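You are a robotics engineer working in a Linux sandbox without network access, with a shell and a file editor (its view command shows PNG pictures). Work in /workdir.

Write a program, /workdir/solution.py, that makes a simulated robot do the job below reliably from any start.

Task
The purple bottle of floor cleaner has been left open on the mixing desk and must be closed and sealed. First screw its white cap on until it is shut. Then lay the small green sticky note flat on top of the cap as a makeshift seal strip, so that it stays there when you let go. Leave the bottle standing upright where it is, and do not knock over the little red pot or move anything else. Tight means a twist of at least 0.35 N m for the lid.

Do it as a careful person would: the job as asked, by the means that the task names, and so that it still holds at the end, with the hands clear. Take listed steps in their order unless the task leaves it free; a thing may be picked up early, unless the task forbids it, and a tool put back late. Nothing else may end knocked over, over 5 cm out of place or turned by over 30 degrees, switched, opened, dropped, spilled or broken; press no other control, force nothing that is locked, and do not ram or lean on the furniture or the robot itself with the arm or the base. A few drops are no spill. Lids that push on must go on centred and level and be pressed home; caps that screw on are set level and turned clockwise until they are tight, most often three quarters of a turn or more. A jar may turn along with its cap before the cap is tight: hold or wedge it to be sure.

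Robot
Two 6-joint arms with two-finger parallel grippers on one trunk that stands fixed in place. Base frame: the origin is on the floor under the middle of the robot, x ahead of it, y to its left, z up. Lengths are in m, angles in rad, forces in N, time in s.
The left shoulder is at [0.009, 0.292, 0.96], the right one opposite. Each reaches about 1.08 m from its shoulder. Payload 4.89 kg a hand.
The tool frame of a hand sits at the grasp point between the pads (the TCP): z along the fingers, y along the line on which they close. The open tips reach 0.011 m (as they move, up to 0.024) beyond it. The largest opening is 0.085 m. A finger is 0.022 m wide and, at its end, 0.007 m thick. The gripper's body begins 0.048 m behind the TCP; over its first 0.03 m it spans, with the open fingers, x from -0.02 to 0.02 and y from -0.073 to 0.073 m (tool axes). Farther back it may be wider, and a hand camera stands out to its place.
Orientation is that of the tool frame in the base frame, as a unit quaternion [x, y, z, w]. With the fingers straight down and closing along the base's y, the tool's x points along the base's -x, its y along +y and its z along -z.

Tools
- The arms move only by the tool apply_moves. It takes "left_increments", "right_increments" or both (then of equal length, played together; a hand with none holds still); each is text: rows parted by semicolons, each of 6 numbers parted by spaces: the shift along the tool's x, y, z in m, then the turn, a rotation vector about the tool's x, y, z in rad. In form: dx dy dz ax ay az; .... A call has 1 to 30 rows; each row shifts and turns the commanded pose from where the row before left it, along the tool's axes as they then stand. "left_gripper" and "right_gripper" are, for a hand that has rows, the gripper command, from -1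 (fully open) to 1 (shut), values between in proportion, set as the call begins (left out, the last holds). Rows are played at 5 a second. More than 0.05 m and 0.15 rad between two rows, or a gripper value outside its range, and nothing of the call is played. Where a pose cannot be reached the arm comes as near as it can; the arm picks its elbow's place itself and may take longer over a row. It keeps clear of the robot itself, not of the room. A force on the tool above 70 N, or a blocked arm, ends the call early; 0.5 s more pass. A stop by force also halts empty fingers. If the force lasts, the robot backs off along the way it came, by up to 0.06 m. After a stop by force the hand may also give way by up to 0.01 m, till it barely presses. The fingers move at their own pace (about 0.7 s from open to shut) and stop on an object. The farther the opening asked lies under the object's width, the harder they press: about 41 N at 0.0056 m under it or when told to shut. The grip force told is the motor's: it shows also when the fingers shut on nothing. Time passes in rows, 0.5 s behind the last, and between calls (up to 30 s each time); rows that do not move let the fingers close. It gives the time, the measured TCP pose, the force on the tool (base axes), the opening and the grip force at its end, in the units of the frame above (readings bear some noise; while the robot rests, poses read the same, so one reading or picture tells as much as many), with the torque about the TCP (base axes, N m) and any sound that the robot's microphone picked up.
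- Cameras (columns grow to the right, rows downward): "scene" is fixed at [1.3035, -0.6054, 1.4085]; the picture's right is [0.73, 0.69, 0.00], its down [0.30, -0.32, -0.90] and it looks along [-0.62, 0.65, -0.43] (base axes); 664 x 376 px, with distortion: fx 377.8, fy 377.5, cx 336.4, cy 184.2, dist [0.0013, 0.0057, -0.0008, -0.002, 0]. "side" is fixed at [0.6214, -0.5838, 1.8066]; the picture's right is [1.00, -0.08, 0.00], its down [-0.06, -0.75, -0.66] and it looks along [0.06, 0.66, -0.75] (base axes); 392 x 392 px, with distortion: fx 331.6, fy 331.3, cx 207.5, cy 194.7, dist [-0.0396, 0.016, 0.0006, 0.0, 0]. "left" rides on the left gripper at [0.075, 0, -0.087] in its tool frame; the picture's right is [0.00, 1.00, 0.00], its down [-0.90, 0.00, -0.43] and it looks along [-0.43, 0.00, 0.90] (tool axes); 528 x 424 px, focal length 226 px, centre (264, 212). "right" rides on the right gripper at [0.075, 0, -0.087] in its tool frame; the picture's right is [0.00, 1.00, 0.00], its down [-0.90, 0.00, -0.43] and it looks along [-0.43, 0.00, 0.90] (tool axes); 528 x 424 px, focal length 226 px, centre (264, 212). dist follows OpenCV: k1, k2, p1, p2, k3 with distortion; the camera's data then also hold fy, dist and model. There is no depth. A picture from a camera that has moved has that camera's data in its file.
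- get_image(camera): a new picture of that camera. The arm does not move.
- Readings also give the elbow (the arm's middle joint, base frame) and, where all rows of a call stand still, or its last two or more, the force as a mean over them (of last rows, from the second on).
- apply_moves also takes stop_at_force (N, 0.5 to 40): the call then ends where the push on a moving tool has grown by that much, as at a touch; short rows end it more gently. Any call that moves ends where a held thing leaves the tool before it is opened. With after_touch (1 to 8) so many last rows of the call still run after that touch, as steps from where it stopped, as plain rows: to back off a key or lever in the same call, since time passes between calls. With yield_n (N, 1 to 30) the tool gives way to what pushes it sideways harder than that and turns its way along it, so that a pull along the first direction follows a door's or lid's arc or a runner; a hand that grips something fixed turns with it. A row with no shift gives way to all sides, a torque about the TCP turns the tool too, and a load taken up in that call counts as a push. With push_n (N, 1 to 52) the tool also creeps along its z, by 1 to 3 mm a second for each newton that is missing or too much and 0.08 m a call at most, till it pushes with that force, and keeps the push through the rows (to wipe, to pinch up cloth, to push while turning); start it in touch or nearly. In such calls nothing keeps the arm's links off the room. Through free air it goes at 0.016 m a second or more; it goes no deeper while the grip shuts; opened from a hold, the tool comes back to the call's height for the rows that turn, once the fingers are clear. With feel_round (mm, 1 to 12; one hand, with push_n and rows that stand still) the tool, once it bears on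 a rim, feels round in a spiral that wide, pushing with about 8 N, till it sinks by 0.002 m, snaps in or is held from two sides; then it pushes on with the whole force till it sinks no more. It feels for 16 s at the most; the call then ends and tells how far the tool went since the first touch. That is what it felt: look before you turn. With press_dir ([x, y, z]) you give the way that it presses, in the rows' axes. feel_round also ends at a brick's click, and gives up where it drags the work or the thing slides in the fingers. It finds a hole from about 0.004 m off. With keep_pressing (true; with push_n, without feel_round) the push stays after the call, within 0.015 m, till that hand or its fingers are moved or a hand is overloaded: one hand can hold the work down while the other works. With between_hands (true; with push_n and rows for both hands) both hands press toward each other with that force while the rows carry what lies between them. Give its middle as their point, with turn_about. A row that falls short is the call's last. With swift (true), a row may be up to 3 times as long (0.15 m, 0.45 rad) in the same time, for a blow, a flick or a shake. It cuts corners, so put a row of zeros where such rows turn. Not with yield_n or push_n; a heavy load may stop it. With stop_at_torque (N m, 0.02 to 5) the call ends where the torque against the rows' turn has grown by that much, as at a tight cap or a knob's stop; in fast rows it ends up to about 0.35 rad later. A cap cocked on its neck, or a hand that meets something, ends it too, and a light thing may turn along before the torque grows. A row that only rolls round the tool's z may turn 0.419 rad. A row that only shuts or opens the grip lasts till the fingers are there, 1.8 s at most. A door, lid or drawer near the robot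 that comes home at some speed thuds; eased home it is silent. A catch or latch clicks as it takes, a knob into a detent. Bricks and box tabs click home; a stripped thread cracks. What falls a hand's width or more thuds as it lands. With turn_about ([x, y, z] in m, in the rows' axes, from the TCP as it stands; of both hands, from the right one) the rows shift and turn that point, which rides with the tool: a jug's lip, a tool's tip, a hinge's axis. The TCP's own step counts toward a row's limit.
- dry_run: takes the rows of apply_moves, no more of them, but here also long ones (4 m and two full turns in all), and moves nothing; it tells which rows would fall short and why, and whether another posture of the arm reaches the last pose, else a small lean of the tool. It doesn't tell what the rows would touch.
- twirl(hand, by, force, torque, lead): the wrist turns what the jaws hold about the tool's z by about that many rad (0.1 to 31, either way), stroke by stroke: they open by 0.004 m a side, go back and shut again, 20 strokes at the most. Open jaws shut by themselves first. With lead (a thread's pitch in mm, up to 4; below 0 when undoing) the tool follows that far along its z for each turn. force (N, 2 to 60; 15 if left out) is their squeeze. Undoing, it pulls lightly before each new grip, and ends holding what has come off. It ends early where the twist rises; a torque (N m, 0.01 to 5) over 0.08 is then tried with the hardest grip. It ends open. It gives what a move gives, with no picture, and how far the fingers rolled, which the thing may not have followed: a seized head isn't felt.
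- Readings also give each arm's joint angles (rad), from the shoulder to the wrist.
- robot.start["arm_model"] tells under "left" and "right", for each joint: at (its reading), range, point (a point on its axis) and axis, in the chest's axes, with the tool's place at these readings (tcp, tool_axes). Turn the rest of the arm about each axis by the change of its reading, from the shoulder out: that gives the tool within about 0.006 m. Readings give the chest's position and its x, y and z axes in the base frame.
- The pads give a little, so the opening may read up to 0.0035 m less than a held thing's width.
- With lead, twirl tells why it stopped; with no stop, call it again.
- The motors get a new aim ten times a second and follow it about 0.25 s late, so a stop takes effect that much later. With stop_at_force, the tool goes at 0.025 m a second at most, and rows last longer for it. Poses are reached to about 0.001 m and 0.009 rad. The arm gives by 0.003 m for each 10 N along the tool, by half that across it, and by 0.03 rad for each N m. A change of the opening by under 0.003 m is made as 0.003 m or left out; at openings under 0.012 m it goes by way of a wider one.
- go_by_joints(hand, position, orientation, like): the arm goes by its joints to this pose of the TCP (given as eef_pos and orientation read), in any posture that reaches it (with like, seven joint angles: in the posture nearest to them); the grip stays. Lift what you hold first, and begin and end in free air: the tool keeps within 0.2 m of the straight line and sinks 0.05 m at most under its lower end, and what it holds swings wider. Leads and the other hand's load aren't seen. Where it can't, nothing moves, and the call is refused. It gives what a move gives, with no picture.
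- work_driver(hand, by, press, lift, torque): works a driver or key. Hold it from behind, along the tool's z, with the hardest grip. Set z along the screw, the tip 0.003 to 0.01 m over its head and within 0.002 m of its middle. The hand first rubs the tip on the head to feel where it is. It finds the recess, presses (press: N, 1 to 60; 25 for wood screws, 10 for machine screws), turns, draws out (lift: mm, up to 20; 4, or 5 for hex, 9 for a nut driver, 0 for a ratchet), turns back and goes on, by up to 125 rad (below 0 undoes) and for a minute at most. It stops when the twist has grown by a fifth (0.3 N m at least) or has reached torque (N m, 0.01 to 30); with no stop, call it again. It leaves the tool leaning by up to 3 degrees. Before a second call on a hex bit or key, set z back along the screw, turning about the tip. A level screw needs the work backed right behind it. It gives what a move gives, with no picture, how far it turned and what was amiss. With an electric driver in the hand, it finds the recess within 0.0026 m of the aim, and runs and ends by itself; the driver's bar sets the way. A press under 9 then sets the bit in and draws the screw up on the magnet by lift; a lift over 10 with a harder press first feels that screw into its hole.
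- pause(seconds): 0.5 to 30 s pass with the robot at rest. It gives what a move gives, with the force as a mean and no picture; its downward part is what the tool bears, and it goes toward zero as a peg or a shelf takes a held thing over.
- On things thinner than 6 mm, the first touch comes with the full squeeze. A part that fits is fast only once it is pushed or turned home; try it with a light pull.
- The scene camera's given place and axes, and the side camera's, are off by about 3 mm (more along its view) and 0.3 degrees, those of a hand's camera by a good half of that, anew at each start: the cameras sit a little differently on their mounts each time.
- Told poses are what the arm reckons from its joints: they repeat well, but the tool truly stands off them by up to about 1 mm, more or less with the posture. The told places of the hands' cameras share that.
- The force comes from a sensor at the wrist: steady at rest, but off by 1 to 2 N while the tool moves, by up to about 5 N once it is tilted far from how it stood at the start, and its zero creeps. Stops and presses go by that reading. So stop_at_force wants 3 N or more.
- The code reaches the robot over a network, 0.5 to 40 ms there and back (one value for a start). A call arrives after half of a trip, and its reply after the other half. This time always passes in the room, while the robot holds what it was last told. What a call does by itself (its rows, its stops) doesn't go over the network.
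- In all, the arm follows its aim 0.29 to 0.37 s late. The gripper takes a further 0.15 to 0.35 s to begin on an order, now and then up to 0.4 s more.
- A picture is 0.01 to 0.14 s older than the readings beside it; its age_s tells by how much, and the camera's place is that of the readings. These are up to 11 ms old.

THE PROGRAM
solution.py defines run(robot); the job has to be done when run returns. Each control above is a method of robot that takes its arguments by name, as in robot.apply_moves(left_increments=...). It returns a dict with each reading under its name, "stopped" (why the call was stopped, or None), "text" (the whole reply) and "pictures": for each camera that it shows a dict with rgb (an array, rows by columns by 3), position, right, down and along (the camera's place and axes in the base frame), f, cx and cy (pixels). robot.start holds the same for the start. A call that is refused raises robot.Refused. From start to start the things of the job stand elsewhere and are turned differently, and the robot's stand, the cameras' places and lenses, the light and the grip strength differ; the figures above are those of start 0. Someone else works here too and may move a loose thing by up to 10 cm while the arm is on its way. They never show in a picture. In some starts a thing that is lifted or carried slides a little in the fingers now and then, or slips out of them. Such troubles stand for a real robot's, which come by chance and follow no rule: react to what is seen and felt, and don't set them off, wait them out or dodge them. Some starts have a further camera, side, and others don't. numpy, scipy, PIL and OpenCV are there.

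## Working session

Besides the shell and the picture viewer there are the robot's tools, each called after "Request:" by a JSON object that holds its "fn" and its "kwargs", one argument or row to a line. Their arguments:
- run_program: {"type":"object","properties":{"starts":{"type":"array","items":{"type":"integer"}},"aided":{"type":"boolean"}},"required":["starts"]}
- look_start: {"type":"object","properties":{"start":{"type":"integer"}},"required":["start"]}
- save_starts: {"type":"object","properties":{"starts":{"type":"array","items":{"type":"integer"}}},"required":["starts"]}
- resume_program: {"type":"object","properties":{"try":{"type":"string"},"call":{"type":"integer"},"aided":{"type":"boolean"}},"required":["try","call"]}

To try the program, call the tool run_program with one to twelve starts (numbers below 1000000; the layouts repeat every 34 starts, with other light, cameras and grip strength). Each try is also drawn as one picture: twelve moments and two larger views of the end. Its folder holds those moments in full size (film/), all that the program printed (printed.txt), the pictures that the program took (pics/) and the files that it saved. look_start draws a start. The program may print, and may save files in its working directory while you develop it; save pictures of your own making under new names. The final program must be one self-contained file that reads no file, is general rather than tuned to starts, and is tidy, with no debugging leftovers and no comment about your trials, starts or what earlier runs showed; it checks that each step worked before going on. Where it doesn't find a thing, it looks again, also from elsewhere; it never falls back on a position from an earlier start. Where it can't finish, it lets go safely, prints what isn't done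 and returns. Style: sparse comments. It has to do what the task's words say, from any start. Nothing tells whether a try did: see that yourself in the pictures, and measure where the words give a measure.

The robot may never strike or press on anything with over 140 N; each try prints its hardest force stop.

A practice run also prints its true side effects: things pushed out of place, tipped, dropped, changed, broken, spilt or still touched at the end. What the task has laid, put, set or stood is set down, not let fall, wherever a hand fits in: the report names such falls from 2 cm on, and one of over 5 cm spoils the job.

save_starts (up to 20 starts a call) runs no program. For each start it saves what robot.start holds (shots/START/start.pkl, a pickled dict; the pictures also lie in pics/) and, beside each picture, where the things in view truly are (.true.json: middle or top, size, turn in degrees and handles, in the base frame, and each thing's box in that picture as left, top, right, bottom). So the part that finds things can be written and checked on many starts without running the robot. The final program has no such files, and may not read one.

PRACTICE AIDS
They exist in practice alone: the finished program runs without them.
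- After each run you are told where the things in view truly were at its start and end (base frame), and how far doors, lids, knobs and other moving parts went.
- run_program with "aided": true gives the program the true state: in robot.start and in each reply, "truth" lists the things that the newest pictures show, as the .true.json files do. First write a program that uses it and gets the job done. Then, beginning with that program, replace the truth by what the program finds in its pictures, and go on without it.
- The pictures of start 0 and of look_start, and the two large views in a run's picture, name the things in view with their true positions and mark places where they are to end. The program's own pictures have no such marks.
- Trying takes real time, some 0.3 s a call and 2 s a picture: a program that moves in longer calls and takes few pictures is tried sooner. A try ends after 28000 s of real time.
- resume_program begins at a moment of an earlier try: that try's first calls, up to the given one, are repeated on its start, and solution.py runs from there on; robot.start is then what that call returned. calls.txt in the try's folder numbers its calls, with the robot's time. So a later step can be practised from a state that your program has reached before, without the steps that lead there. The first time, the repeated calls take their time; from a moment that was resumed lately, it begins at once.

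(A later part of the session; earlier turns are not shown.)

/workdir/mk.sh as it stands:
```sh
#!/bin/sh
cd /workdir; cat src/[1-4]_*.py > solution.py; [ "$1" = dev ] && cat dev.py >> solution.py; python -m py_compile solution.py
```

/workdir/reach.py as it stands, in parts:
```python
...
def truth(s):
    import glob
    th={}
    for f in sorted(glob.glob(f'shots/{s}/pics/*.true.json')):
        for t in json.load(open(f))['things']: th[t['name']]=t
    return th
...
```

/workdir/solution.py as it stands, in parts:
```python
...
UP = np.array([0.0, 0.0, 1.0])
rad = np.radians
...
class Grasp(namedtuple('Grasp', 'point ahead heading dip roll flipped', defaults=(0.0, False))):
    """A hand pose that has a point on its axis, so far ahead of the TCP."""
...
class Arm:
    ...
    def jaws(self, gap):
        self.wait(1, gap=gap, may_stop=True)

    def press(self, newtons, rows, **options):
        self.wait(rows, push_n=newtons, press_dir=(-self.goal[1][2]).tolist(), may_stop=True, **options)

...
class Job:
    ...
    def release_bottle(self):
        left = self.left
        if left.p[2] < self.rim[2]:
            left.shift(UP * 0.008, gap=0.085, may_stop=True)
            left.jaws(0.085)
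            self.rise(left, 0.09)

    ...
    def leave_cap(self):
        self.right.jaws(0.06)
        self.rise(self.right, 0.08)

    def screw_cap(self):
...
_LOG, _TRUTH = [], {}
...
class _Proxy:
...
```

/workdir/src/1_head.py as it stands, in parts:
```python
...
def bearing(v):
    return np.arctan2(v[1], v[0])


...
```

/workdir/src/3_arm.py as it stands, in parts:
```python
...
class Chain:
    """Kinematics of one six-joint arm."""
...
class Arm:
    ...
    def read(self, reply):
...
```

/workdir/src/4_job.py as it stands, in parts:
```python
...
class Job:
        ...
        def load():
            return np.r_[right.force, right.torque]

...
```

```bash
cd /workdir; cat src/4_job.py; cat dev.py
```

```text
# The job

class Job:
    def __init__(self, robot):
        self.robot = robot
        self.left, self.right = Arm(robot, 'left'), Arm(robot, 'right')
        self.left.other, self.right.other = self.right, self.left
        self.fixed_cameras = [name for name in robot.start['pictures'] if name not in ('left', 'right')]
        self.rim = self.cap = self.note = None
        self.undone = ['the cap is not on the bottle', 'the cap is not tight', 'the note is not on the cap']

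    @property
    def ceiling(self):
        return self.rim[2] + 0.14

    def run(self):
        self.survey()
        self.retry(self.hold_bottle, self.release_bottle)
        self.retry(self.put_cap_on, self.set_cap_aside, tries=6)
        self.undone.pop(0)
        self.retry(self.screw_cap, self.leave_cap, tries=2)
        self.undone.pop(0)
        self.leave_cap()
        self.release_bottle()
        self.retry(self.move_note, self.set_note_aside)
        self.undone.pop(0)

    def retry(self, step, back_out, tries=4):
        for left in reversed(range(tries)):
            try:
                return step()
            except (Setback, self.robot.Refused) as trouble:
                print(f'Setback: {trouble}')
                back_out()
                if not left:
                    raise

    # Finding things

    def survey(self):
        views = [View(picture) for picture in self.robot.start['pictures'].values()]
        room = grid((0.75, 0, 1.05), (0.5, 0.9, 0.25), 0.01)
        hint = search(views, NECK, room, 2)[0]
        for swing, dip in ((0, 55), (-35, 50), (35, 50), (0, 80)):
            for arm in (self.left, self.right):
                base = arm.chain.base
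                heading = rad(swing) + bearing((arm.home[0] if hint is None else hint) - base)
                if arm.chain.solve(arm.home[0], aim(heading, rad(dip), np.pi), False) is not None:
                    arm.travel(arm.home[0], aim(heading, rad(dip), np.pi), rest=2)
                    views.append(arm.look())
            rim = spot(views, NECK, room)
            if rim is None:
                continue
            self.rim = search(views, NECK, grid(rim, (0.02, 0.02, 0.02), 0.003), 2)[0]
            desk = self.rim[2] - BOTTLE_HEIGHT
            self.cap = spot(views, CAP, layer(desk + CAP_HEIGHT / 2, 0.018))
            self.note = spot(views, NOTE, layer(desk + POT_HEIGHT, 0.018))
            if self.cap is not None and self.note is not None:
                return
        missing = [t.name for t, at in ((NECK, self.rim), (CAP, self.cap), (NOTE, self.note)) if at is None]
        raise Setback(f'cannot find the {" or the ".join(missing)}')

    def find_again(self, arm, thing, last):
        """Searches the whole desk, with the fixed cameras and from several places above it."""
        views = [View(self.robot.get_image(camera=name)['pictures'][name]) for name in self.fixed_cameras]
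        self.rise(arm)
        p, R = arm.goal
        aside = cross(UP, level(bearing(R[:, 2])))
        for offset in (0, -0.1, 0.1):
            place = p + offset * aside + UP * abs(offset) / 2
            if arm.chain.solve(place, R, arm.flipped) is not None:
                arm.travel(place, R, arm.flipped, rest=2)
                views.append(arm.look())
                found = spot(views, thing, layer(last[2], 0.006))
                if found is not None:
                    return found
        raise Setback(f'cannot find the {thing.name}')

    def close_in(self, arm, thing, place, plan, far, near, gap, height_sd):
        """Brings a hand to a standoff from a thing, measuring it from two places on the way."""
        yaws = np.arange(-90, 90, 10) * rad(1) if thing is NOTE else (0.0,)
        pose, above = np.r_[place, 0.0][:4], True
        for _ in range(5):
            grasp = plan(pose)
            if above:
                self.rise(arm)
                arm.travel(*grasp.pose(far[0], self.ceiling - grasp.point[2]), grasp.flipped, gap=gap)
            views = [arm.look_from(*grasp.pose(*far))]
            seen, share = measure(views, thing, pose, 0.05, height_sd, yaws)
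            if share < 0.55:
                pose, above = np.r_[self.find_again(arm, thing, pose[:3]), pose[3]], True
                continue
            seen[3] = pose[3] + wrap(2 * (seen[3] - pose[3])) / 2
            above = np.linalg.norm((seen - pose)[:3]) > 0.03 or abs(wrap(plan(seen).heading - grasp.heading)) > 0.12
            grasp, pose = grasp._replace(point=plan(seen).point), seen
            if above:
                continue
            views.append(arm.look_from(*grasp.pose(*near)))
            seen, share = measure(views, thing, pose, 0.02, height_sd)
            if share > 0.5:
                return seen, grasp._replace(point=plan(seen).point)
        raise Setback(f'cannot get a clear look at the {thing.name}')

    def rise(self, arm, back=0.0):
        away = -level(bearing(arm.R[:, 2]))
        if back:
            arm.shift(away * back + UP * back / 5, step=0.025)
        if arm.p[2] < self.ceiling - 0.02:
            arm.shift(UP * (self.ceiling - arm.p[2]) + away * 0.03)

    def choose(self, arm, grasps, merit, *standoffs):
        for grasp in sorted(grasps, key=merit, reverse=True):
            if arm.reaches(grasp, *standoffs):
                return grasp
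        raise Setback(f'the {arm.side} hand cannot reach its place')

    # The bottle

    def hold_bottle(self):
        left = self.left

        def plan(pose):
            self.rim = pose[:3]
            return Grasp(self.rim - UP * 0.036, 0.004, bearing(self.rim - left.chain.base) - rad(8), rad(17), np.pi)

        self.hold = self.close_in(left, NECK, self.rim, plan, (0.145, 0.095), (0.075, 0.04), 0.085, 0.006)[1]
        left.line(*self.hold.pose(0.048, 0.015))
        left.line(*self.hold.pose(), step=0.01, stop_at_force=5)
        left.jaws(0)
        if not 0.03 < left.gap < 0.08:
            raise Setback('the left hand missed the bottle')
        left.jaws(left.gap)
        left.press(20, 10, keep_pressing=True)

    def release_bottle(self):
        left = self.left
        if left.p[2] < self.rim[2]:
            left.shift(UP * 0.008, gap=0.085, may_stop=True)
            left.jaws(0.085)
            self.rise(left, 0.09)

    # The cap

    def cap_grasp(self, centre, heading):
        return Grasp(centre + UP * 0.0075, 0.008, heading, rad(28))

    def turning_range(self, lift=0.002):
        """The right hand's headings at the start and the end of a clockwise stroke."""
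        centre, headings = self.rim + UP * 0.009, []
        for heading in self.hold.heading + rad(np.arange(65, 118)):
            if self.right.reaches(self.cap_grasp(centre, heading), (0, lift), (0.11, 0.03)):
                headings.append(heading)
            elif len(headings) > 6:
                break
            else:
                headings = []
        if len(headings) < 3:
            raise Setback('the right hand cannot reach the neck')
        return headings[-1], headings[-45:][0]

    def sight_neck(self):
        right, start = self.right, self.turning_range(0.035)[0]

        def plan(pose):
            return self.cap_grasp(pose[:3], start)

        self.rim = self.close_in(right, NECK, self.rim, plan, (0.11, 0.005), (0.015, 0.04), 0.065, 0.004)[0][:3]
        self.rise(right, 0.06)

    def put_cap_on(self):
        right, self.cap_rest = self.right, None
        self.sight_neck()
        held_at, start = self.left.p, self.turning_range(0.035)[0]

        def plan(pose):
            self.cap = pose[:3]
            grasps = [self.cap_grasp(self.cap, h) for h in start + rad(np.arange(-90, 60, 3))]
            return self.choose(right, grasps, lambda g: min(g.clearance(self.rim, BOTTLE_RADIUS), 0.05)
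                               + min(g.clearance(self.note, NOTE_LENGTH / 2), 0.02) - 0.01 * abs(g.heading - start),
                               (-0.005, 0), (0.12, 0.08), (0.12, 0.36), (0.03, 0.27))

        grasp = self.close_in(right, CAP, self.cap, plan, (0.115, 0.08), (0.045, 0.024), 0.065, 0.005)[1]
        right.line(*grasp.pose(), step=0.01, stop_at_force=6)
        right.jaws(0)
        self.cap_rest = grasp
        if not self.holds_cap():
            raise Setback('the right hand missed the cap')
        in_hand = right.R.T @ (self.cap - right.p)
        right.shift(UP * 0.04, step=0.02)
        right.line(*grasp.pose(0.03, self.rim[2] + 0.05 - self.cap[2]))
        rim = self.rim + (self.left.p - held_at) * [1, 1, 0]
        right.travel(*self.cap_grasp(rim, start).pose(0, 0.04), rest=2)
        seen, share = measure([right.look()], CAP, right.p + right.R @ in_hand, 0.012, 0.002)
        if share < 0.45 or not self.holds_cap():
            raise Setback('the cap is not properly in the hand')
        self.seat_cap(rim, seen[:3] - right.p)

    def holds_cap(self):
        return abs(self.right.gap - 2 * CAP_RADIUS) < 0.006

    def seat_cap(self, rim, offset):
        right = self.right
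        for spiral in (5, 9):
            right.line(rim + UP * 0.035 - offset, step=0.02, rest=2)
            right.shift(-UP * 0.032, step=0.003, stop_at_force=5, may_stop=True)
            if (right.p + offset - rim)[2] > 0.013:
                right.press(10, 3, feel_round=spiral)
            if (right.p + offset - rim)[2] < 0.016 and self.holds_cap():
                right.jaws(0.055)
                self.cap = right.p + offset
                return self.sight_cap(rim + UP * 0.009)
            right.shift(UP * 0.012, step=0.01)
        raise Setback('the cap does not go onto the neck')

    def sight_cap(self, guess):
        seen, share = measure([self.right.look()], CAP, guess, 0.012, 0.0015)
        if share < 0.45 or abs(seen[2] - guess[2]) > 0.006:
            raise Setback('the cap is not seen on the neck')
        self.cap = seen[:3]

    def set_cap_aside(self):
        right = self.right
        if self.holds_cap():
            right.shift(UP * 0.03)
            if right.p[2] > self.rim[2]:
                right.travel(*self.cap_rest.pose(0.03, right.p[2] - self.cap_rest.point[2]))
            right.line(*self.cap_rest.pose(0, 0.02))
            right.line(*self.cap_rest.pose(0, -0.005), step=0.005, stop_at_force=4, may_stop=True)
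        self.leave_cap()

    def leave_cap(self):
        self.right.jaws(0.06)
        self.rise(self.right, 0.08)

    def screw_cap(self):
        right, (start, end) = self.right, self.turning_range()
        turned, twist, firm = 0.0, 0.0, 0

        def sweep(a, b, sink=0.0, n=3):
            poses = [self.cap_grasp(self.cap, h).pose(0, -sink) for h in np.linspace(a, b, n + 1)[1:]]
            return right.play(poses + poses[-1:] * 2, may_stop=True)

        def load():
            return np.r_[right.force, right.torque]

        if right.p[2] > self.cap[2] + 0.05:
            right.travel(*self.cap_grasp(self.cap, start).pose(0.08, 0.05))
            right.line(*self.cap_grasp(self.cap, start).pose(0.06, 0.015))
        right.line(*self.cap_grasp(self.cap, start).pose(), step=0.02, rest=2)
        idle_start = load()
        sweep(start, end, n=8)
        # The open hand may brush the other one at the end of the stroke.
        while np.linalg.norm(right.force - idle_start[:3]) > 3.5 and start - end > rad(9):
            end += rad(3)
            right.line(*self.cap_grasp(self.cap, end).pose(), rest=2)
        while turned < rad(560):
            idle_end = load()
            right.line(*self.cap_grasp(self.cap, end).pose())
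            sweep(end, start, n=int((start - end) / 0.11) + 1)
            self.sight_cap(np.r_[self.cap[:2], self.rim[2] + 0.009 - 0.0007 * turned])
            right.line(*self.cap_grasp(self.cap, start).pose(), rest=2)
            idle_start = load()
            right.jaws(0)
            if not self.holds_cap():
                raise Setback('the right hand missed the cap')
            heading = start
            while heading > end + 1e-3:
                step = min(heading - end, rad(10 if twist < 0.13 else 4))
                sweep(heading, heading - step, 0.002)
                heading, turned = heading - step, turned + step
                felt = load() - idle_start - (idle_end - idle_start) * (start - heading) / (start - end)
                twist = max((felt[3:] + cross(right.p - self.cap, felt[:3]))[2], twist - 0.05); print(f"{np.degrees(turned):.0f}:{twist:.2f}", end=" ")
                firm = firm + 1 if twist > TIGHT_ENOUGH else 0
                if twist > TIGHT or firm > 3:
                    if turned < rad(150):
                        raise Setback('the cap jams before it is down')
                    return
            right.jaws(0.055)
            right.line(*self.cap_grasp(self.cap, end).pose(), rest=2)
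        raise Setback('the cap does not get tight')

    # The note

    def pot_grasp(self, pose):
        across = self.pinch_heading(pose) + np.pi / 2
        point = pose[:3] - UP * (POT_HEIGHT - 0.0135)
        grasps = [Grasp(point + 0.006 * level(h), 0.022, h, rad(24)) for h in across + rad(np.arange(-30, 33, 3))]
        return self.choose(self.right, grasps, lambda g: min(g.clearance(self.rim, BOTTLE_RADIUS), 0.015)
                           - 0.005 * abs(g.heading - across), (0.1, 0.09), (0.1, 0.36))

    def pinch_heading(self, pose):
        natural = bearing(pose[:3] - self.left.chain.base) - rad(20)
        return natural + wrap(2 * (pose[3] - natural)) / 2

    def move_note(self):
        left, right = self.left, self.right
        self.pinch = self.steady = None
        for arm in (right, left):
            if not arm.flipped:
                arm.travel(*arm.home)

        def plan_pinch(pose):
            self.note = pose
            heading = self.pinch_heading(pose)
            point = pose[:3] - 0.016 * level(heading) + UP * 0.0025
            if self.steady:
                heading = min(heading, self.steady.heading - rad(72))
            return Grasp(point, FINGERTIP, heading, rad(21), -np.pi / 2, True)

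        def plan_steady(pose):
            self.note = pose
            return self.pot_grasp(pose)

        if len(self.note) < 4:
            self.note = np.r_[self.note, bearing(self.note - left.chain.base) - rad(20)]
        self.close_in(left, NOTE, self.note, plan_pinch, (0.07, 0.13), (0.05, 0.07), 0.015, 0.004)
        left.shift(UP * 0.05 - 0.05 * level(bearing(left.R[:, 2])))
        self.steady = self.close_in(right, NOTE, self.note, plan_steady, (0.1, 0.09), (0.05, 0.01), 0.045, 0.004)[1]
        right.line(*self.steady.pose(), step=0.01, stop_at_force=6)
        right.jaws(2 * POT_RADIUS - 0.004)
        if abs(right.gap - 2 * POT_RADIUS) > 0.003:
            raise Setback('the right hand missed the pot')
        views = [left.look_from(*plan_pinch(self.note).pose(*s)) for s in ((0.06, 0.11), (0.035, 0.04))]
        seen, share = measure(views, NOTE, self.note, 0.012, 0.003, rad(np.array([-8, 0, 8])))
        if share < 0.5:
            raise Setback('cannot get a clear look at the note')
        pinch = plan_pinch(seen)
        left.line(*pinch.pose(0.02))
        left.line(*pinch.pose(), step=0.005, rest=1, stop_at_force=5, may_stop=True)
        left.jaws(0)
        self.pinch = pinch
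        left.shift(UP * 0.02, step=0.004)
        left.shift(UP * 0.02 - 0.02 * level(pinch.heading), step=0.02)
        right.jaws(0.045)
        self.rise(right, 0.08)
        self.lay_note(pinch, seen)

    def lay_note(self, pinch, note):
        left, right = self.left, self.right
        askew = note[3] - pinch.heading
        overhang = turn(UP, -pinch.heading) @ (note[:3] - pinch.point) * [1, 1, 0]
        self.cap = np.r_[self.cap[:2], self.rim[2] + 0.006]
        start = self.turning_range(0.035)[0]

        def plan_pin(pose):
            self.cap = pose[:3]
            grasps = [Grasp(self.cap + UP * (CAP_HEIGHT / 2 + 0.01) + 0.005 * level(h), FINGERTIP, h, rad(30))
                      for h in start + rad(np.arange(-60, 30, 2))]
            return self.choose(right, grasps, lambda g: -abs(g.heading - self.hold.heading - rad(85)),
                               (-0.005, 0.025), (0.09, 0.03), (0.09, 0.12))

        pin = self.close_in(right, CAP, self.cap, plan_pin, (0.09, 0.02), (0.045, 0.045), 0.06, 0.003)[1]
        top = self.cap + UP * CAP_HEIGHT / 2
        grasps = [Grasp(top + UP * 0.009 - turn(UP, h) @ overhang, FINGERTIP, h, rad(dip), -np.pi / 2, True)
                  for h in pin.heading - rad(np.arange(70, 100, 2)) for dip in (0, 4, 8, 12)]
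        lay = self.choose(left, grasps, lambda g: g.dip - 0.2 * abs(g.heading - pin.heading + rad(85)),
                          (-0.006, 0.02), (0.08, 0.04))
        left.line(*pinch.pose(0.05, top[2] + 0.05 - pinch.point[2]))
        left.travel(*lay.pose(0.03, 0.035), True)
        left.line(*lay.pose(0, 0.012), rest=2)
        right.look()
        left.line(*lay.pose(), step=0.004, stop_at_force=4, may_stop=True)
        right.look()
        pin = pin._replace(point=pin.point + 0.003 * level(lay.heading))
        right.line(*pin.pose(0, 0.02), gap=0, rest=3)
        right.shift(-UP * 0.03, step=0.003, stop_at_force=4, may_stop=True)
        right.press(7, 4, keep_pressing=True)
        left.shift(UP * 0.005, gap=0.012, step=0.002, rest=2)
        left.shift(-0.03 * level(lay.heading), step=0.006)
        self.pinch = None
        self.rise(left, 0.06)
        right.shift(UP * 0.02, step=0.007)
        seen, share = measure([right.look_from(*pin.pose(0.04, 0.04), gap=0.06)], NOTE,
                              np.r_[top, lay.heading + askew], 0.03, 0.002, rad(np.arange(-40, 41, 10)))
        self.rise(right, 0.05)
        if share < 0.4 or np.linalg.norm((seen[:3] - top)[:2]) > 0.015:
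            raise Setback('the note is not seen on the cap')

    def set_note_aside(self):
        raise Setback('todo')


def run(robot):
    job = Job(robot)
    try:
        job.run()
    except (Setback, robot.Refused) as trouble:
        print(f'Not done: {"; ".join(job.undone)} ({trouble}).')
    else:
        print('The cap is tight and the note lies on it.')


# ---- development hooks
import pickle, time
np.set_printoptions(precision=1, suppress=True, linewidth=200)
_LOG, _TRUTH = [], {}
_NAMES = {'cap': ('lid', 0), 'bottle': ('cleaner bottle', 0.109), 'note': ('sticky note', 0)}
class _Proxy:
    def __init__(s, robot):
        s._r = robot; s.start = robot.start; s.Refused = robot.Refused; s._keep(robot.start); s.t = 0
    def _keep(s, r):
        for t in r.get('truth') or []: _TRUTH[t['name']] = t
        s.t = r.get('time_s', getattr(s, 't', 0)); return r
    def __getattr__(s, k):
        f = getattr(s._r, k)
        def g(**kw):
            r = s._keep(f(**kw))
            if r.get('stopped'): print('      stop', s.t, r['stopped'][:60])
            if r.get('heard'): print('      heard', s.t, r['heard'])
            return r
        return g
def _true(thing):
    n, dz = _NAMES[thing.name]; t = _TRUTH.get(n)
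    return t and (np.array(t['centre']) + UP * dz, t['yaw'], t['tilt'])
_vi = View.__init__
def _vinit(s, p): _vi(s, p); s.pic = p
View.__init__ = _vinit
_measure, _spot = measure, spot
def measure(views, thing, guess, *a):
    pose, share = _measure(views, thing, guess, *a); t = _true(thing)
    u = level(bearing(views[-1].axes[2])); M = np.array([u, cross(UP, u), UP])
    print(f'   {len(_LOG)} {thing.name}{len(views)} q{share:.2f}', (f'err {M @ (pose[:3] - t[0]) * 1000} tilt {t[2]}' + (f' yaw {np.degrees(wrap(2 * (pose[3] - rad(t[1])))) / 2:.0f}' if thing.name == 'note' else '')) if t else (pose[:3] * 1000).round(0))
    _LOG.append(('measure', [v.pic for v in views], thing.name, np.array(guess), a, t, pose)); return pose, share
def spot(views, thing, places):
    p = _spot(views, thing, places); t = _true(thing)
    print(f'   {len(_LOG)} spot {thing.name}{len(views)}', None if p is None else (p - t[0]) * 1000 if t else p * 1000)
    _LOG.append(('spot', [v.pic for v in views], thing.name, places.mean(0), None, t, p)); return p
_run = run
def run(robot):
    try: _run(_Proxy(robot))
    finally: pickle.dump(_LOG, open('log.pkl', 'wb'))
```

```bash
cd /workdir; cat runs/024_start4/printed.txt; sed -n 1,60p runs/024_start4/calls.txt | cut -c1-200; ls runs; ls runs/024_start4 runs/024_start4/pics | head -80
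```

```text
   0 spot bottle6 [ -5.  -3. -17.]
   1 spot cap6 [ 1.  -2.   0.5]
   2 spot note6 [ 2.   2.  -2.5]
   3 bottle1 q0.25 err [-41.3   0.1 -13. ] tilt 0
   4 spot bottle3 None
   5 spot bottle4 [-1.  -5.  -8.5]
   6 bottle1 q0.82 err [39.3 -0.4  1.1] tilt 0
   7 bottle1 q0.89 err [4.8 0.9 1.4] tilt 0
   8 bottle1 q0.90 err [-0.5  1.   1.7] tilt 0
   9 bottle2 q0.62 err [0.5 1.  1.6] tilt 0
   10 bottle1 q0.85 err [-0.4  1.1  1.9] tilt 0
   11 bottle2 q0.08 err [-26.8  10.5  -1.8] tilt 0
   12 bottle1 q0.79 err [0.  0.9 1.9] tilt 0
   13 bottle2 q0.59 err [-1.3  0.9  2.9] tilt 0
   14 cap1 q0.99 err [-2.1  1.   3.2] tilt 0
   15 cap2 q0.99 err [-1.7  0.7  3. ] tilt 0
   16 cap1 q0.47 err [ 6.6 -0.6  1.1] tilt 1
      stop 85.3 stopped in row 6 (right hand): the force on the tool changed
      stop 106.5 stopped in row 5 (right hand): the force on the tool changed
Setback: the cap does not go onto the neck
      stop 133.6 stopped in row 6 (right hand): the force on the tool changed
   17 bottle1 q0.78 err [-0.4  0.5  2.2] tilt 0
   18 bottle2 q0.12 err [-20.  -16.8   3.6] tilt 0
   19 bottle1 q0.83 err [-0.3  0.3  1.8] tilt 0
   20 bottle2 q0.65 err [-1.5  0.3  2.7] tilt 0
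   21 cap1 q1.00 err [-2.5  1.2  4.1] tilt 0
   22 cap2 q0.99 err [-1.3  1.   3. ] tilt 0
   23 cap1 q0.52 err [-1.6  1.4  2.2] tilt 0
      stop 175.0 stopped in row 6 (right hand): the force on the tool changed
      stop 179.3 stopped in row 3 (right hand): it sank and bears again, or i
   24 cap1 q0.90 err [-0.9  0.5  2.4] tilt 0
   25 cap1 q0.92 err [-0.8  0.6  2.5] tilt 0
10:-0.04 20:-0.02 30:-0.01 40:-0.01 44:-0.02    26 cap1 q0.93 err [-1.1  1.1  1.9] tilt 0
54:0.08 64:0.03 74:-0.02 84:0.02 88:0.09    27 cap1 q0.92 err [-1.1  1.   2.4] tilt 0
98:0.07 108:0.04 118:0.03 128:0.08 132:0.03    28 cap1 q0.94 err [-0.7  0.8  2. ] tilt 0
142:-0.01 152:-0.05 162:-0.03 172:0.05 176:0.00    29 cap1 q0.92 err [-1.1  0.8  1.5] tilt 0
186:0.03 196:0.03 206:0.08 216:0.12 220:0.12    30 cap1 q0.91 err [-1.   0.4  1.9] tilt 0
230:0.07 240:0.02 250:-0.02 260:0.20 264:0.29    31 cap1 q0.96 err [-1.2  1.2  1.5] tilt 0
268:0.32 272:0.38 276:0.40 280:0.44 284:0.55 288:0.50 292:0.65    32 note1 q1.00 err [-0.  -0.3  1.7] tilt 0 yaw 0
   33 note2 q1.00 err [-2.8 -0.6  3.9] tilt 0 yaw 0
   34 note1 q1.00 err [-4.9  1.2  5.5] tilt 0 yaw 0
   35 note2 q1.00 err [-3.8  1.   3.8] tilt 0 yaw 0
   36 note2 q1.00 err [-2.6  0.3  3.2] tilt 0 yaw 0
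   37 cap1 q1.00 err [-2.7  1.5  3.8] tilt 0
   38 cap2 q0.97 err [-2.2  1.5  3.5] tilt 0
      stop 395.6 stopped in row 11 (right hand): the force on the tool change
   39 note1 q0.97 err [-1.6  1.6  3. ] tilt 0 yaw 0
The cap is tight and the note lies on it.
1 2.6 s apply_moves
2 3.9 s apply_moves
3 4.0 s get_image
4 6.1 s apply_moves
5 7.3 s apply_moves
6 7.4 s get_image
7 12.8 s apply_moves
8 13.7 s apply_moves
9 15.4 s apply_moves
10 15.4 s get_image
11 15.6 s get_image
12 15.6 s get_image
13 16.9 s apply_moves
14 18.2 s apply_moves
15 18.2 s get_image
16 19.5 s apply_moves
17 20.8 s apply_moves
18 20.8 s get_image
19 22.2 s apply_moves
20 23.2 s apply_moves
21 24.9 s apply_moves
22 24.9 s get_image
23 26.3 s apply_moves
24 27.4 s apply_moves
25 28.3 s apply_moves
26 29.9 s apply_moves
27 30.0 s get_image
28 31.4 s apply_moves
29 32.2 s apply_moves
30 33.9 s apply_moves
31 34.0 s get_image
32 35.7 s apply_moves
33 35.7 s get_image
34 36.7 s apply_moves
35 39.4 s apply_moves
36 41.5 s apply_moves
37 43.1 s apply_moves
38 45.8 s apply_moves
39 50.9 s apply_moves
40 52.5 s apply_moves
41 54.3 s apply_moves
42 54.4 s get_image
43 57.0 s apply_moves
44 57.1 s get_image
45 58.8 s apply_moves
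46 58.8 s get_image
47 60.5 s apply_moves
48 60.6 s get_image
49 61.9 s apply_moves
50 63.2 s apply_moves
51 65.3 s apply_moves
52 66.3 s apply_moves
53 68.8 s apply_moves
54 68.8 s get_image
55 70.6 s apply_moves
56 70.6 s get_image
57 73.5 s apply_moves
58 75.4 s apply_moves
59 76.7 s apply_moves
60 78.6 s apply_moves
003_start4
004_start4
005_start4
006_start4
007_start4
008_start4
009_start4
010_start4
011_start4
012_start4
013_start0
013_start2
013_start4
014_start4
015_start0
015_start2
016_start0
016_start2
016_start27
016_start30
017_start0
017_start28
017_start30
018_start0
018_start31
018_start4
019_start0
019_start31
019_start4
020_start2
021_start2
022_start2
022_start27
022_start30
023_start2
024_start4
runs/024_start4:
calls.txt
film
film.png
log.pkl
pics
printed.txt
solution.py

runs/024_start4/pics:
000_left.json
000_left.png
000_right.json
000_right.png
000_scene.json
000_scene.png
000_side.json
000_side.png
003_left.json
003_left.png
007_right.json
007_right.png
012_left.json
012_left.png
013_scene.json
013_scene.png
014_side.json
014_side.png
017_left.json
017_left.png
021_left.json
021_left.png
025_left.json
025_left.png
031_left.json
031_left.png
036_left.json
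036_left.png
038_left.json
038_left.png
050_right.json
050_right.png
053_right.json
053_right.png
055_right.json
055_right.png
057_right.json
057_right.png
065_right.json
065_right.png
067_right.json
067_right.png
076_right.json
076_right.png
100_right.json
100_right.png
102_right.json
102_right.png
105_right.json
105_right.png
107_right.json
107_right.png
114_right.json
114_right.png
116_right.json
116_right.png
124_right.json
124_right.png
130_right.json
130_right.png
135_right.json
135_right.png
149_right.json
149_right.png
163_right.json
163_right.png
176_right.json
176_right.png
190_right.json
190_right.png
```

```bash
cd /workdir; cat lv.py ov.py tv1.py reach.py tplan.py sheet.py; cat shots/4/pics/000_scene.true.json | python -c "import json,sys; d=json.load(sys.stdin); [print(t) for t in (d if isinstance(d,list) else d.get('things',d))]" | cut -c1-400
```

```text
from ov import *
TH={'cap':CAP,'bottle':NECK,'note':NOTE}
if __name__=='__main__':
  L=[]
  for a in sys.argv[2:]:
    run,idx=a.split(':'); log=pickle.load(open(f'runs/{run}/log.pkl','rb'))
    for i in idx.split(','):
        whole=i.endswith('w'); e=log[int(i.rstrip('w'))]
        for pic in e[1][-2:]:
            v=View(pic)
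            if whole:
                im=v.rgb[...,::-1].astype(np.uint8).copy()
                if e[0]=='measure':
                    for p in v.project(posed(v.outline(TH[e[2]],e[6])[0],e[6])): cv2.circle(im,tuple(int(x) for x in p),0,(0,255,255),-1)
                L.append(cv2.resize(im[:,52:476],(380,380),interpolation=cv2.INTER_AREA))
            else: L.append(overlay(v,TH[e[2]],e[6],380,f'{run} {i}'))
  save(L,int(sys.argv[1]))
import pickle,time,sys
exec(open('src/1_head.py').read()+open('src/2_vision.py').read())
np.set_printoptions(precision=1,suppress=True,linewidth=200)
def overlay(view,thing,pose,size=480,txt='',reach=3):
    pts,nr=view.outline(thing,pose); px=view.project(posed(pts,pose)); off,st=view.snap(thing,px,nr,reach)
    c=(px.min(0)+px.max(0))/2; n=int((px.max(0)-px.min(0)).max()*1.25+10); k=size/n
    M=np.array([[k,0,size/2-k*c[0]],[0,k,size/2-k*c[1]]])
    im=cv2.warpAffine(view.rgb[...,::-1].astype(np.uint8),M,(size,size),flags=cv2.INTER_CUBIC)
    for p,q,s in zip(px,px+nr*off[:,None],st):
        cv2.circle(im,tuple(int(v) for v in M@[*p,1]),1,(0,255,255),-1)
        cv2.circle(im,tuple(int(v) for v in M@[*q,1]),2,(0,0,255) if s>0.12 else (255,128,0),-1)
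    cv2.putText(im,txt,(4,14),0,0.45,(0,255,0),1)
    return im
def save(L,cols):
    while len(L)%cols: L.append(L[0]*0)
    cv2.imwrite('v/s.png',np.vstack([np.hstack(L[i:i+cols]) for i in range(0,len(L),cols)]))
if __name__=='__main__':
  L=[]
  for run in ['022_start30','022_start2','016_start0']:
    log=pickle.load(open(f'runs/{run}/log.pkl','rb'))
    for i in (1,3,4,7):
        e=log[i]; tag=e[0]; thing,name,dz=(NECK,'cleaner bottle',0.109) if 'neck' in tag else (CAP,'lid',0)
        p=np.array([t for t in e[2] if t['name']==name][0]['centre'])+UP*dz
        pose,q=fit([View(x[1]) for x in ([log[0],e] if i==1 else [e])],thing,np.r_[p,0],0.0001)
        L.append(overlay(View(e[1]),thing,pose,txt=f'{tag} {(pose[:3]-p)*1000}'))
  save(L,4)
from ov import *
rng=np.random.default_rng(0); L=[]
for run in ['022_start30','022_start2','022_start27','016_start0']:
    log=pickle.load(open(f'runs/{run}/log.pkl','rb')); print(run); seen=0
    for i,e in enumerate(log[:13]):
        tag=e[0]; thing,name,dz=(NECK,'cleaner bottle',0.109) if 'neck' in tag else (CAP,'lid',0)
        t=[t for t in e[2] if t['name']==name]
        if not t or tag=='cap on' and seen>0 or tag in('cap far','cap on h1'): continue
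        seen+=tag=='cap on'
        p=np.array(t[0]['centre'])+UP*dz
        o=''
        for vs,sd in [([e],0.004),([e],0.001)]+([([log[i-1],e],0.004)] if 'near' in tag else []):
            views=[View(x[1]) for x in vs]; t0=time.time()
            pose,q=measure(views,thing,p+rng.uniform(-1,1,3)*[.03,.03,0],0.05,sd)
            M=np.array([unit(np.r_[e[4][:2,2],0]),cross(UP,unit(np.r_[e[4][:2,2],0])),UP])
            o+=' | %-18s %.2f %.1fs'%(M@(pose[:3]-p)*1000,q,time.time()-t0)
            if sd<0.002 and (thing is NECK): L.append(overlay(views[-1],thing,pose,300,tag))
        print('  %-10s'%tag,o)
save(L,4)
import pickle,json,numpy as np
from kin import *
def truth(s):
    import glob
    th={}
    for f in sorted(glob.glob(f'shots/{s}/pics/*.true.json')):
        for t in json.load(open(f))['things']: th[t['name']]=t
    return th
if __name__=='__main__':
  d=pickle.load(open('shots/0/start.pkl','rb'))
  for side in ['left','right']:
    K=Kin(d,side); print(K.tool,K.wrist,K.offset,np.linalg.norm(K.upper),np.linalg.norm(K.fore))
    print(K.solve(K.p0,K.R0,False),K.solve(K.p0,K.R0,True),K.q0)
    R=aim(0.3,0.5,1.0);p=np.array([0.8,0.1,1.0])
    for fl in (0,1):
        q=K.solve(p,R,fl); 
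        if q is not None: a,b,_=K.chain(q); print(q,a-p,np.abs(b-R).max())
  print(aim(0,0.5))
  for s in range(34):
    d=pickle.load(open(f'shots/{s}/start.pkl','rb'));T=truth(s)
    b=np.array(T['cleaner bottle']['centre']);b[2]=1.09
    c=np.array(T['lid']['centre']);c[2]=0.858
    out=f'{s:2d} '
    for side,tgt in [('right',c),('right',b),('left',b)]:
        K=Kin(d,side); out+='|'
        for dip in [15,25,35,45,60,90]:
            ok=[]
            for h in range(-100,141,4):
                R=aim(np.radians(h),np.radians(dip)); q=K.solve(tgt-0.008*R[:,2],R,False)
                if q is not None and q[2]>0.25: ok.append(h)
            out+= f' {ok[0]:4d},{ok[-1]:3d}' if ok else '     -   '
    print(out)
import pickle,time
from reach import truth
exec(''.join(open(f'src/{f}').read() for f in ['1_head.py','2_vision.py','3_arm.py','4_job.py']))
np.set_printoptions(precision=0,suppress=True,linewidth=200)
class R: pass
for s in range(34):
    r=R(); r.start=pickle.load(open(f'shots/{s}/start.pkl','rb')); T=truth(s); j=Job(r)
    j.rim=np.array(T['cleaner bottle']['centre'])+UP*.109; cap=np.array(T['lid']['centre']); note=np.r_[T['sticky note']['centre'],rad(T['sticky note']['yaw'])]
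    j.hold=Grasp(j.rim-UP*.036,.004,bearing(j.rim-j.left.chain.base)-rad(8),rad(17),np.pi)
    st,en=j.turning_range(); print(np.degrees(j.turning_range(0.035)),end=""); g=j.pot_grasp(note)
    views=[View(p) for k,p in r.start['pictures'].items() if k!='side']
    t0=time.time(); h=search(views,NECK,grid((0.75,0,1.05),(0.5,0.9,0.25),0.01),2)[0]
    print(s,np.degrees([j.hold.heading,en,st,g.heading]),'pot clear %.3f'%g.clearance(j.rim,.05),'hint',h if h is None else (h-j.rim)*1000,'%.1fs'%(time.time()-t0))
import cv2,numpy as np,sys,glob,os
out=sys.argv[1]; cols=int(sys.argv[2]); fs=sys.argv[3:]
ims=[cv2.imread(f) for f in fs]; H=max(i.shape[0] for i in ims); W=max(i.shape[1] for i in ims)
L=[]
for f,im in zip(fs,ims):
    c=np.zeros((H,W,3),np.uint8); c[:im.shape[0],:im.shape[1]]=im; cv2.putText(c,'/'.join([f.split('/')[1],os.path.basename(f)]),(5,18),0,0.55,(0,255,255),2); L.append(c)
while len(L)%cols: L.append(L[0]*0)
cv2.imwrite(out,np.vstack([np.hstack(L[i:i+cols]) for i in range(0,len(L),cols)]))
{'name': 'cleaner bottle', 'centre': [0.805, 0.083, 0.968], 'size': [0.1, 0.062, 0.248], 'yaw': -6.0, 'tilt': 0, 'foot_top_z': [0.844, 1.092], 'box': [405, 174, 457, 288]}
{'name': 'sticky note', 'centre': [0.7, 0.148, 0.894], 'size': [0.046, 0.03, 0.0], 'yaw': -45.0, 'tilt': 0, 'foot_top_z': [0.894, 0.894], 'box': [375, 236, 396, 246]}
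{'name': 'lid', 'centre': [0.926, -0.106, 0.853], 'size': [0.04, 0.04, 0.024], 'yaw': -45.0, 'tilt': 0, 'foot_top_z': [0.841, 0.865], 'box': [478, 325, 503, 351]}
```

View /workdir/runs/024_start4/film.png

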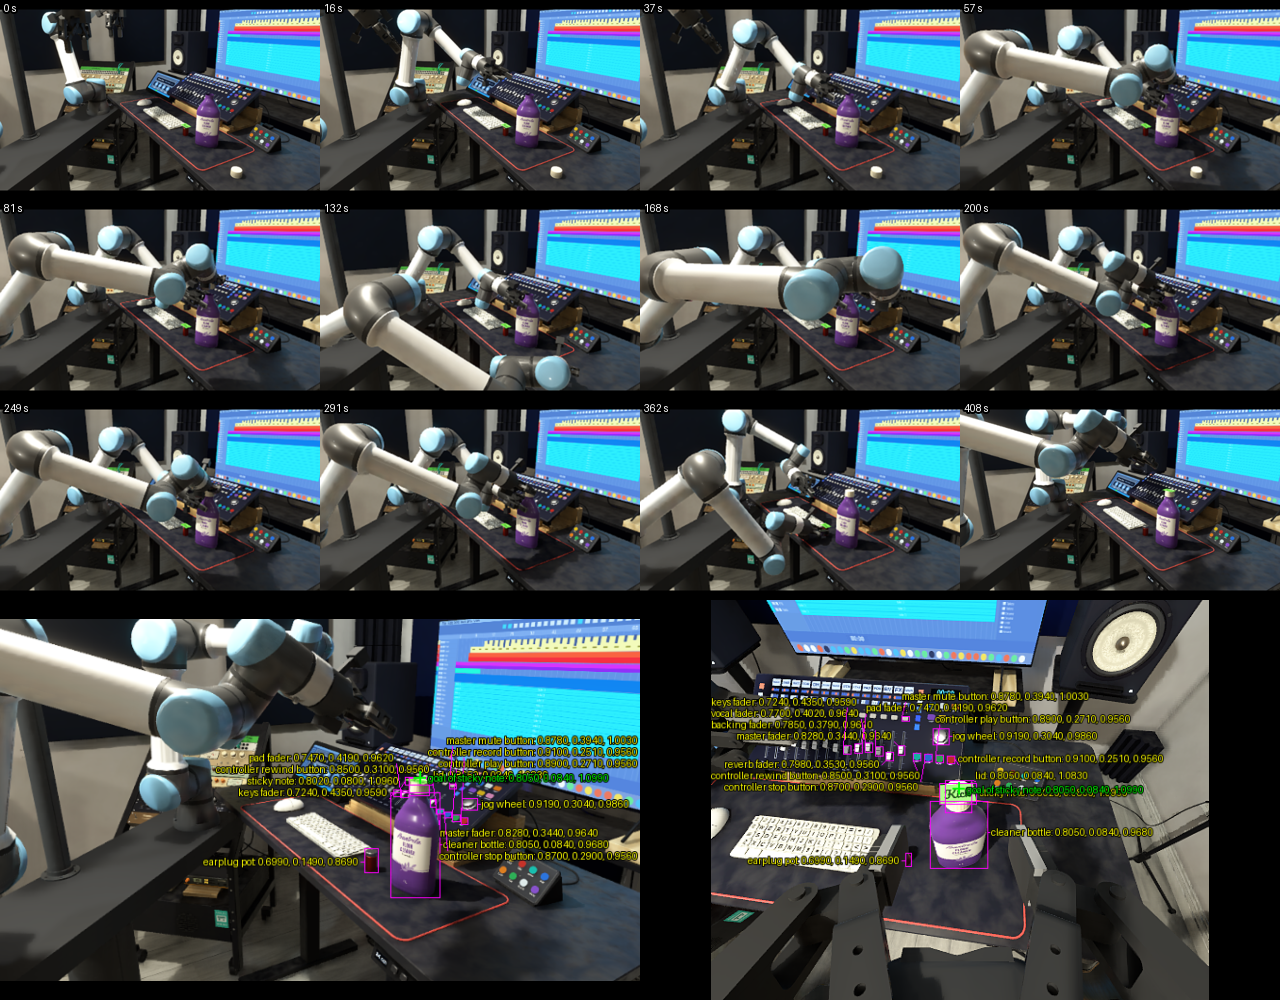

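```bash
cd /workdir; python lv.py 4 024_start4:9,13,16,23,24,31,35,36
```

```text
(no output)
```

View /workdir/v/s.png

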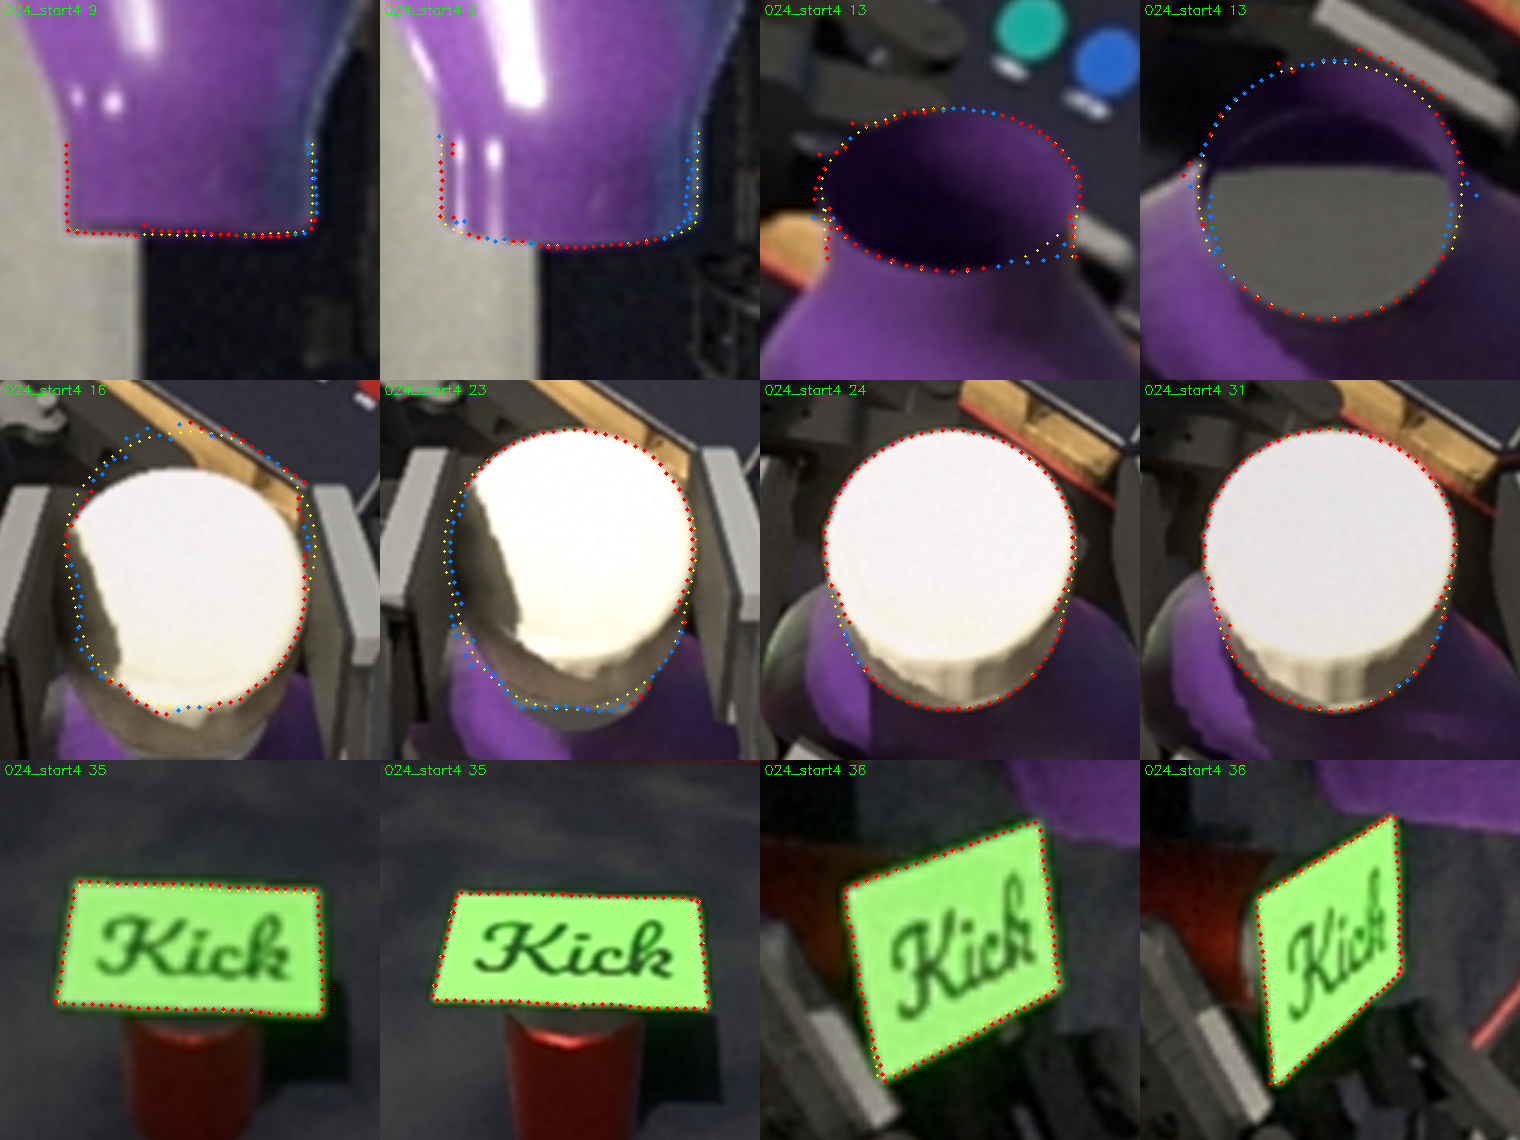

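```bash
cd /workdir; ls; sed -n 1,80p e10.py | cut -c1-220; sed -n 105,112p runs/024_start4/calls.txt; python - <<'E'
from reach import truth
import numpy as np,pickle
exec(''.join(open(f'src/{f}').read() for f in ['1_head.py','2_vision.py','3_arm.py']))
for s in range(34):
    T=truth(s); st=pickle.load(open(f'shots/{s}/start.pkl','rb')); b=T['cleaner bottle']; c=Chain(st,'left')
    h=np.degrees(bearing(np.array(b['centre'])-c.base))-8
    print(s,b['centre'][:2],b['yaw'],'rel %.0f'%(((b['yaw']-h+90)%180)-90),end=' | ')
E
```

```text
__pycache__
arm.py
crop.py
dev.py
e1.py
e10.py
e2.py
e3.py
e4.py
e5.py
e6.py
e7.py
e8.py
e9.py
kin.py
logsheet.py
lv.py
mk.sh
mont.py
ov.py
pics
prof.py
reach.py
reach2.py
reach3.py
reach4.py
reach5.py
rot.py
runs
sheet.py
shots
solution.py
src
start0
t1.py
tab.py
tplan.py
tv1.py
v
vis0.py
vis1.py
zoom.py
def run(robot):
    try: job(robot)
    finally: pickle.dump(LOG, open('log.pkl', 'wb'))
def job(robot):
    L = Arm(robot, 'left'); A = Arm(robot, 'right')
    r = robot.get_image(camera='left'); r2 = robot.get_image(camera='scene')
    t = tr(r, 'sticky note') or tr(r2, 'sticky note'); n = np.array(t['centre']); yaw = t['yaw']
    c = np.array((tr(r2, 'lid') or tr(r, 'lid'))['centre'])
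    nm = ('sticky note', 'earplug pot', 'lid')
    def st(tag, arm=A):
        r = arm.look(tag)
        print(tag, 'FL', L.F.round(1), 'gap', L.gap, [t and (t['centre'], t['yaw'], t['tilt']) for t in [tr(r, k) for k in nm]]); return r
    h = D(yaw); R = aim(h, D(21), -np.pi / 2); z = R[:, 2]; u = unit(np.r_[z[:2], 0])
    p = n - 0.0165 * u + UP * 0.002 - 0.024 * z
    L.travel(p - 0.15 * u + UP * 0.3, R, True)
    L.line(p - 0.08 * z + UP * 0.04, R, gap=0.02); L.look('note far')
    hr = D(yaw + (85 if yaw > -60 else 70)); Rr = aim(hr, D(22)); zr = Rr[:, 2]; v = unit(np.r_[zr[:2], 0])
    pr = np.r_[n[:2], 0.859] + 0.008 * v - 0.022 * zr
    print('reach', A.reaches(pr, Rr), A.reaches(pr, Rr, True), A.kin.solve(pr, Rr, False))
    A.travel(pr - 0.12 * v + UP * 0.3, Rr)
    A.line(pr - 0.10 * v + UP * 0.06, Rr, gap=0.045); st('pot far')
    A.line(pr - 0.05 * v + UP * 0.005, Rr); st('pot near')
    A.line(pr, step=0.01, rest=2); A.show('at pot'); A.jaws(0.024); A.rest(); A.show('pot held'); st('pot held')
    L.line(p - 0.04 * u + UP * 0.015); L.look('note near')
    L.line(p - 0.02 * u); L.line(p, step=0.005, rest=2); st('at note')
    L.jaws(0); L.rest(); st('shut')
    for k in range(4):
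        L.shift(0.005 * UP, rest=3); st('lift')
    L.shift(0.03 * UP - 0.02 * u, rest=3); st('high')
    A.jaws(0.045); A.shift(-0.06 * v + UP * 0.005, step=0.02); st('freed')
    A.shift(-0.06 * v + UP * 0.1); A.shift(UP * 0.15)
    top = c + UP * 0.012
    R2 = aim(h, D(8), -np.pi / 2); z2 = R2[:, 2]
    p2 = top - 0.0215 * u - 0.024 * z2
    print('reach', L.reaches(p2, R2, True))
    L.shift(UP * 0.2 - 0.03 * u); L.line(p2 + UP * 0.04, R2)
    Rv = aim(hr, D(25), np.pi); A.travel(top - 0.09 * v + UP * 0.09, Rv); st('above')
    L.line(p2 + UP * 0.012, rest=2); st('low'); L.look('low')
    L.line(p2 + UP * 0.005, step=0.003, rest=2); st('low')
    L.line(p2 + UP * 0.001, step=0.003, rest=2); st('down'); L.look('down')
    L.jaws(0.015); L.rest(); st('open')
    L.shift(-0.03 * u, step=0.01, rest=2); st('away'); L.look('away')
    L.shift(-0.05 * u + UP * 0.05); st('away'); L.look('away')
105 173.3 s apply_moves
106 175.0 s apply_moves
107 179.3 s apply_moves
108 180.6 s apply_moves
109 180.6 s get_image
110 182.0 s apply_moves
111 184.7 s apply_moves
112 185.6 s apply_moves
0 [0.987, 0.063] 92.0 rel -59 | 1 [0.871, 0.058] 61.0 rel -87 | 2 [1.015, 0.039] 40.0 rel 70 | 3 [0.804, 0.019] -143.0 rel 73 | 4 [0.805, 0.083] -6.0 rel 26 | 5 [0.897, -0.051] -115.0 rel -78 | 6 [0.689, 0.031] 127.0 rel -13 | 7 [0.895, 0.163] -146.0 rel 59 | 8 [0.88, -0.034] 32.0 rel 69 | 9 [0.794, 0.025] 70.0 rel -74 | 10 [0.847, 0.003] -58.0 rel -22 | 11 [0.721, 0.015] -71.0 rel -32 | 12 [0.858, -0.054] -68.0 rel -29 | 13 [0.795, 0.026] 52.0 rel 88 | 14 [0.81, 0.151] -56.0 rel -28 | 15 [0.96, -0.057] -142.0 rel 74 | 16 [0.946, 0.102] 22.0 rel 50 | 17 [0.839, 0.11] -34.0 rel -4 | 18 [0.91, 0.067] 156.0 rel 7 | 19 [0.858, -0.086] -123.0 rel -83 | 20 [0.8, 0.139] 135.0 rel -16 | 21 [0.892, 0.128]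 99.0 rel -54 | 22 [0.805, -0.046] 155.0 rel 15 | 23 [0.91, -0.017] -110.0 rel -75 | 24 [0.898, 0.075] -10.0 rel 20 | 25 [0.893, 0.042] -84.0 rel -52 | 26 [0.806, -0.072] 47.0 rel 88 | 27 [0.472, -0.484] -168.0 rel 86 | 28 [0.832, -0.004] -45.0 rel -8 | 29 [0.856, 0.006] 93.0 rel -52 | 30 [0.889, -0.109] 22.0 rel 63 | 31 [0.923, 0.063] -149.0 rel 61 | 32 [0.807, -0.005] -5.0 rel 33 | 33 [0.918, 0.075] -124.0 rel 86 | 
```

```bash
cd /workdir; cat > x1.py <<'E'

# ---- experiment
def run(robot):
    st = pickle.load(open('/workdir/shots/4/start.pkl', 'rb'))
    robot = _Proxy(robot); now = robot.pause(seconds=0.5)
    robot.start = {**st, **now, 'pictures': st['pictures']}
    j = Job(robot); L = j.left
    log = pickle.load(open('/workdir/runs/024_start4/log.pkl', 'rb'))
    j.rim = log[20][6][:3]; j.cap = log[24][6][:3]
    j.hold = Grasp(log[9][6][:3] - UP * 0.036, 0.004, bearing(L.R[:, 2]), rad(17), np.pi)
    def show(tag):
        robot.get_image(camera='scene'); b = _TRUTH['cleaner bottle']
        print('\n##', tag, b['centre'], b['yaw'], b['tilt'], 'gap %.1f' % (L.gap * 1000), 'p', L.p * 1000, 'F', L.force, 'T', (L.torque * 100).round(0))
    show('start')
    L.jaws(0); show('shut'); L.press(20, 10, keep_pressing=True); show('pressed')
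    sc = j.sight_cap
    def sight(g): sc(g); show('stroke')
    j.sight_cap = sight
    j.screw_cap(); show('end')
    j.leave_cap(); show('left cap'); j.release_bottle(); show('released')
E
./mk.sh dev; cat x1.py >> solution.py
```

```text
(no output)
```

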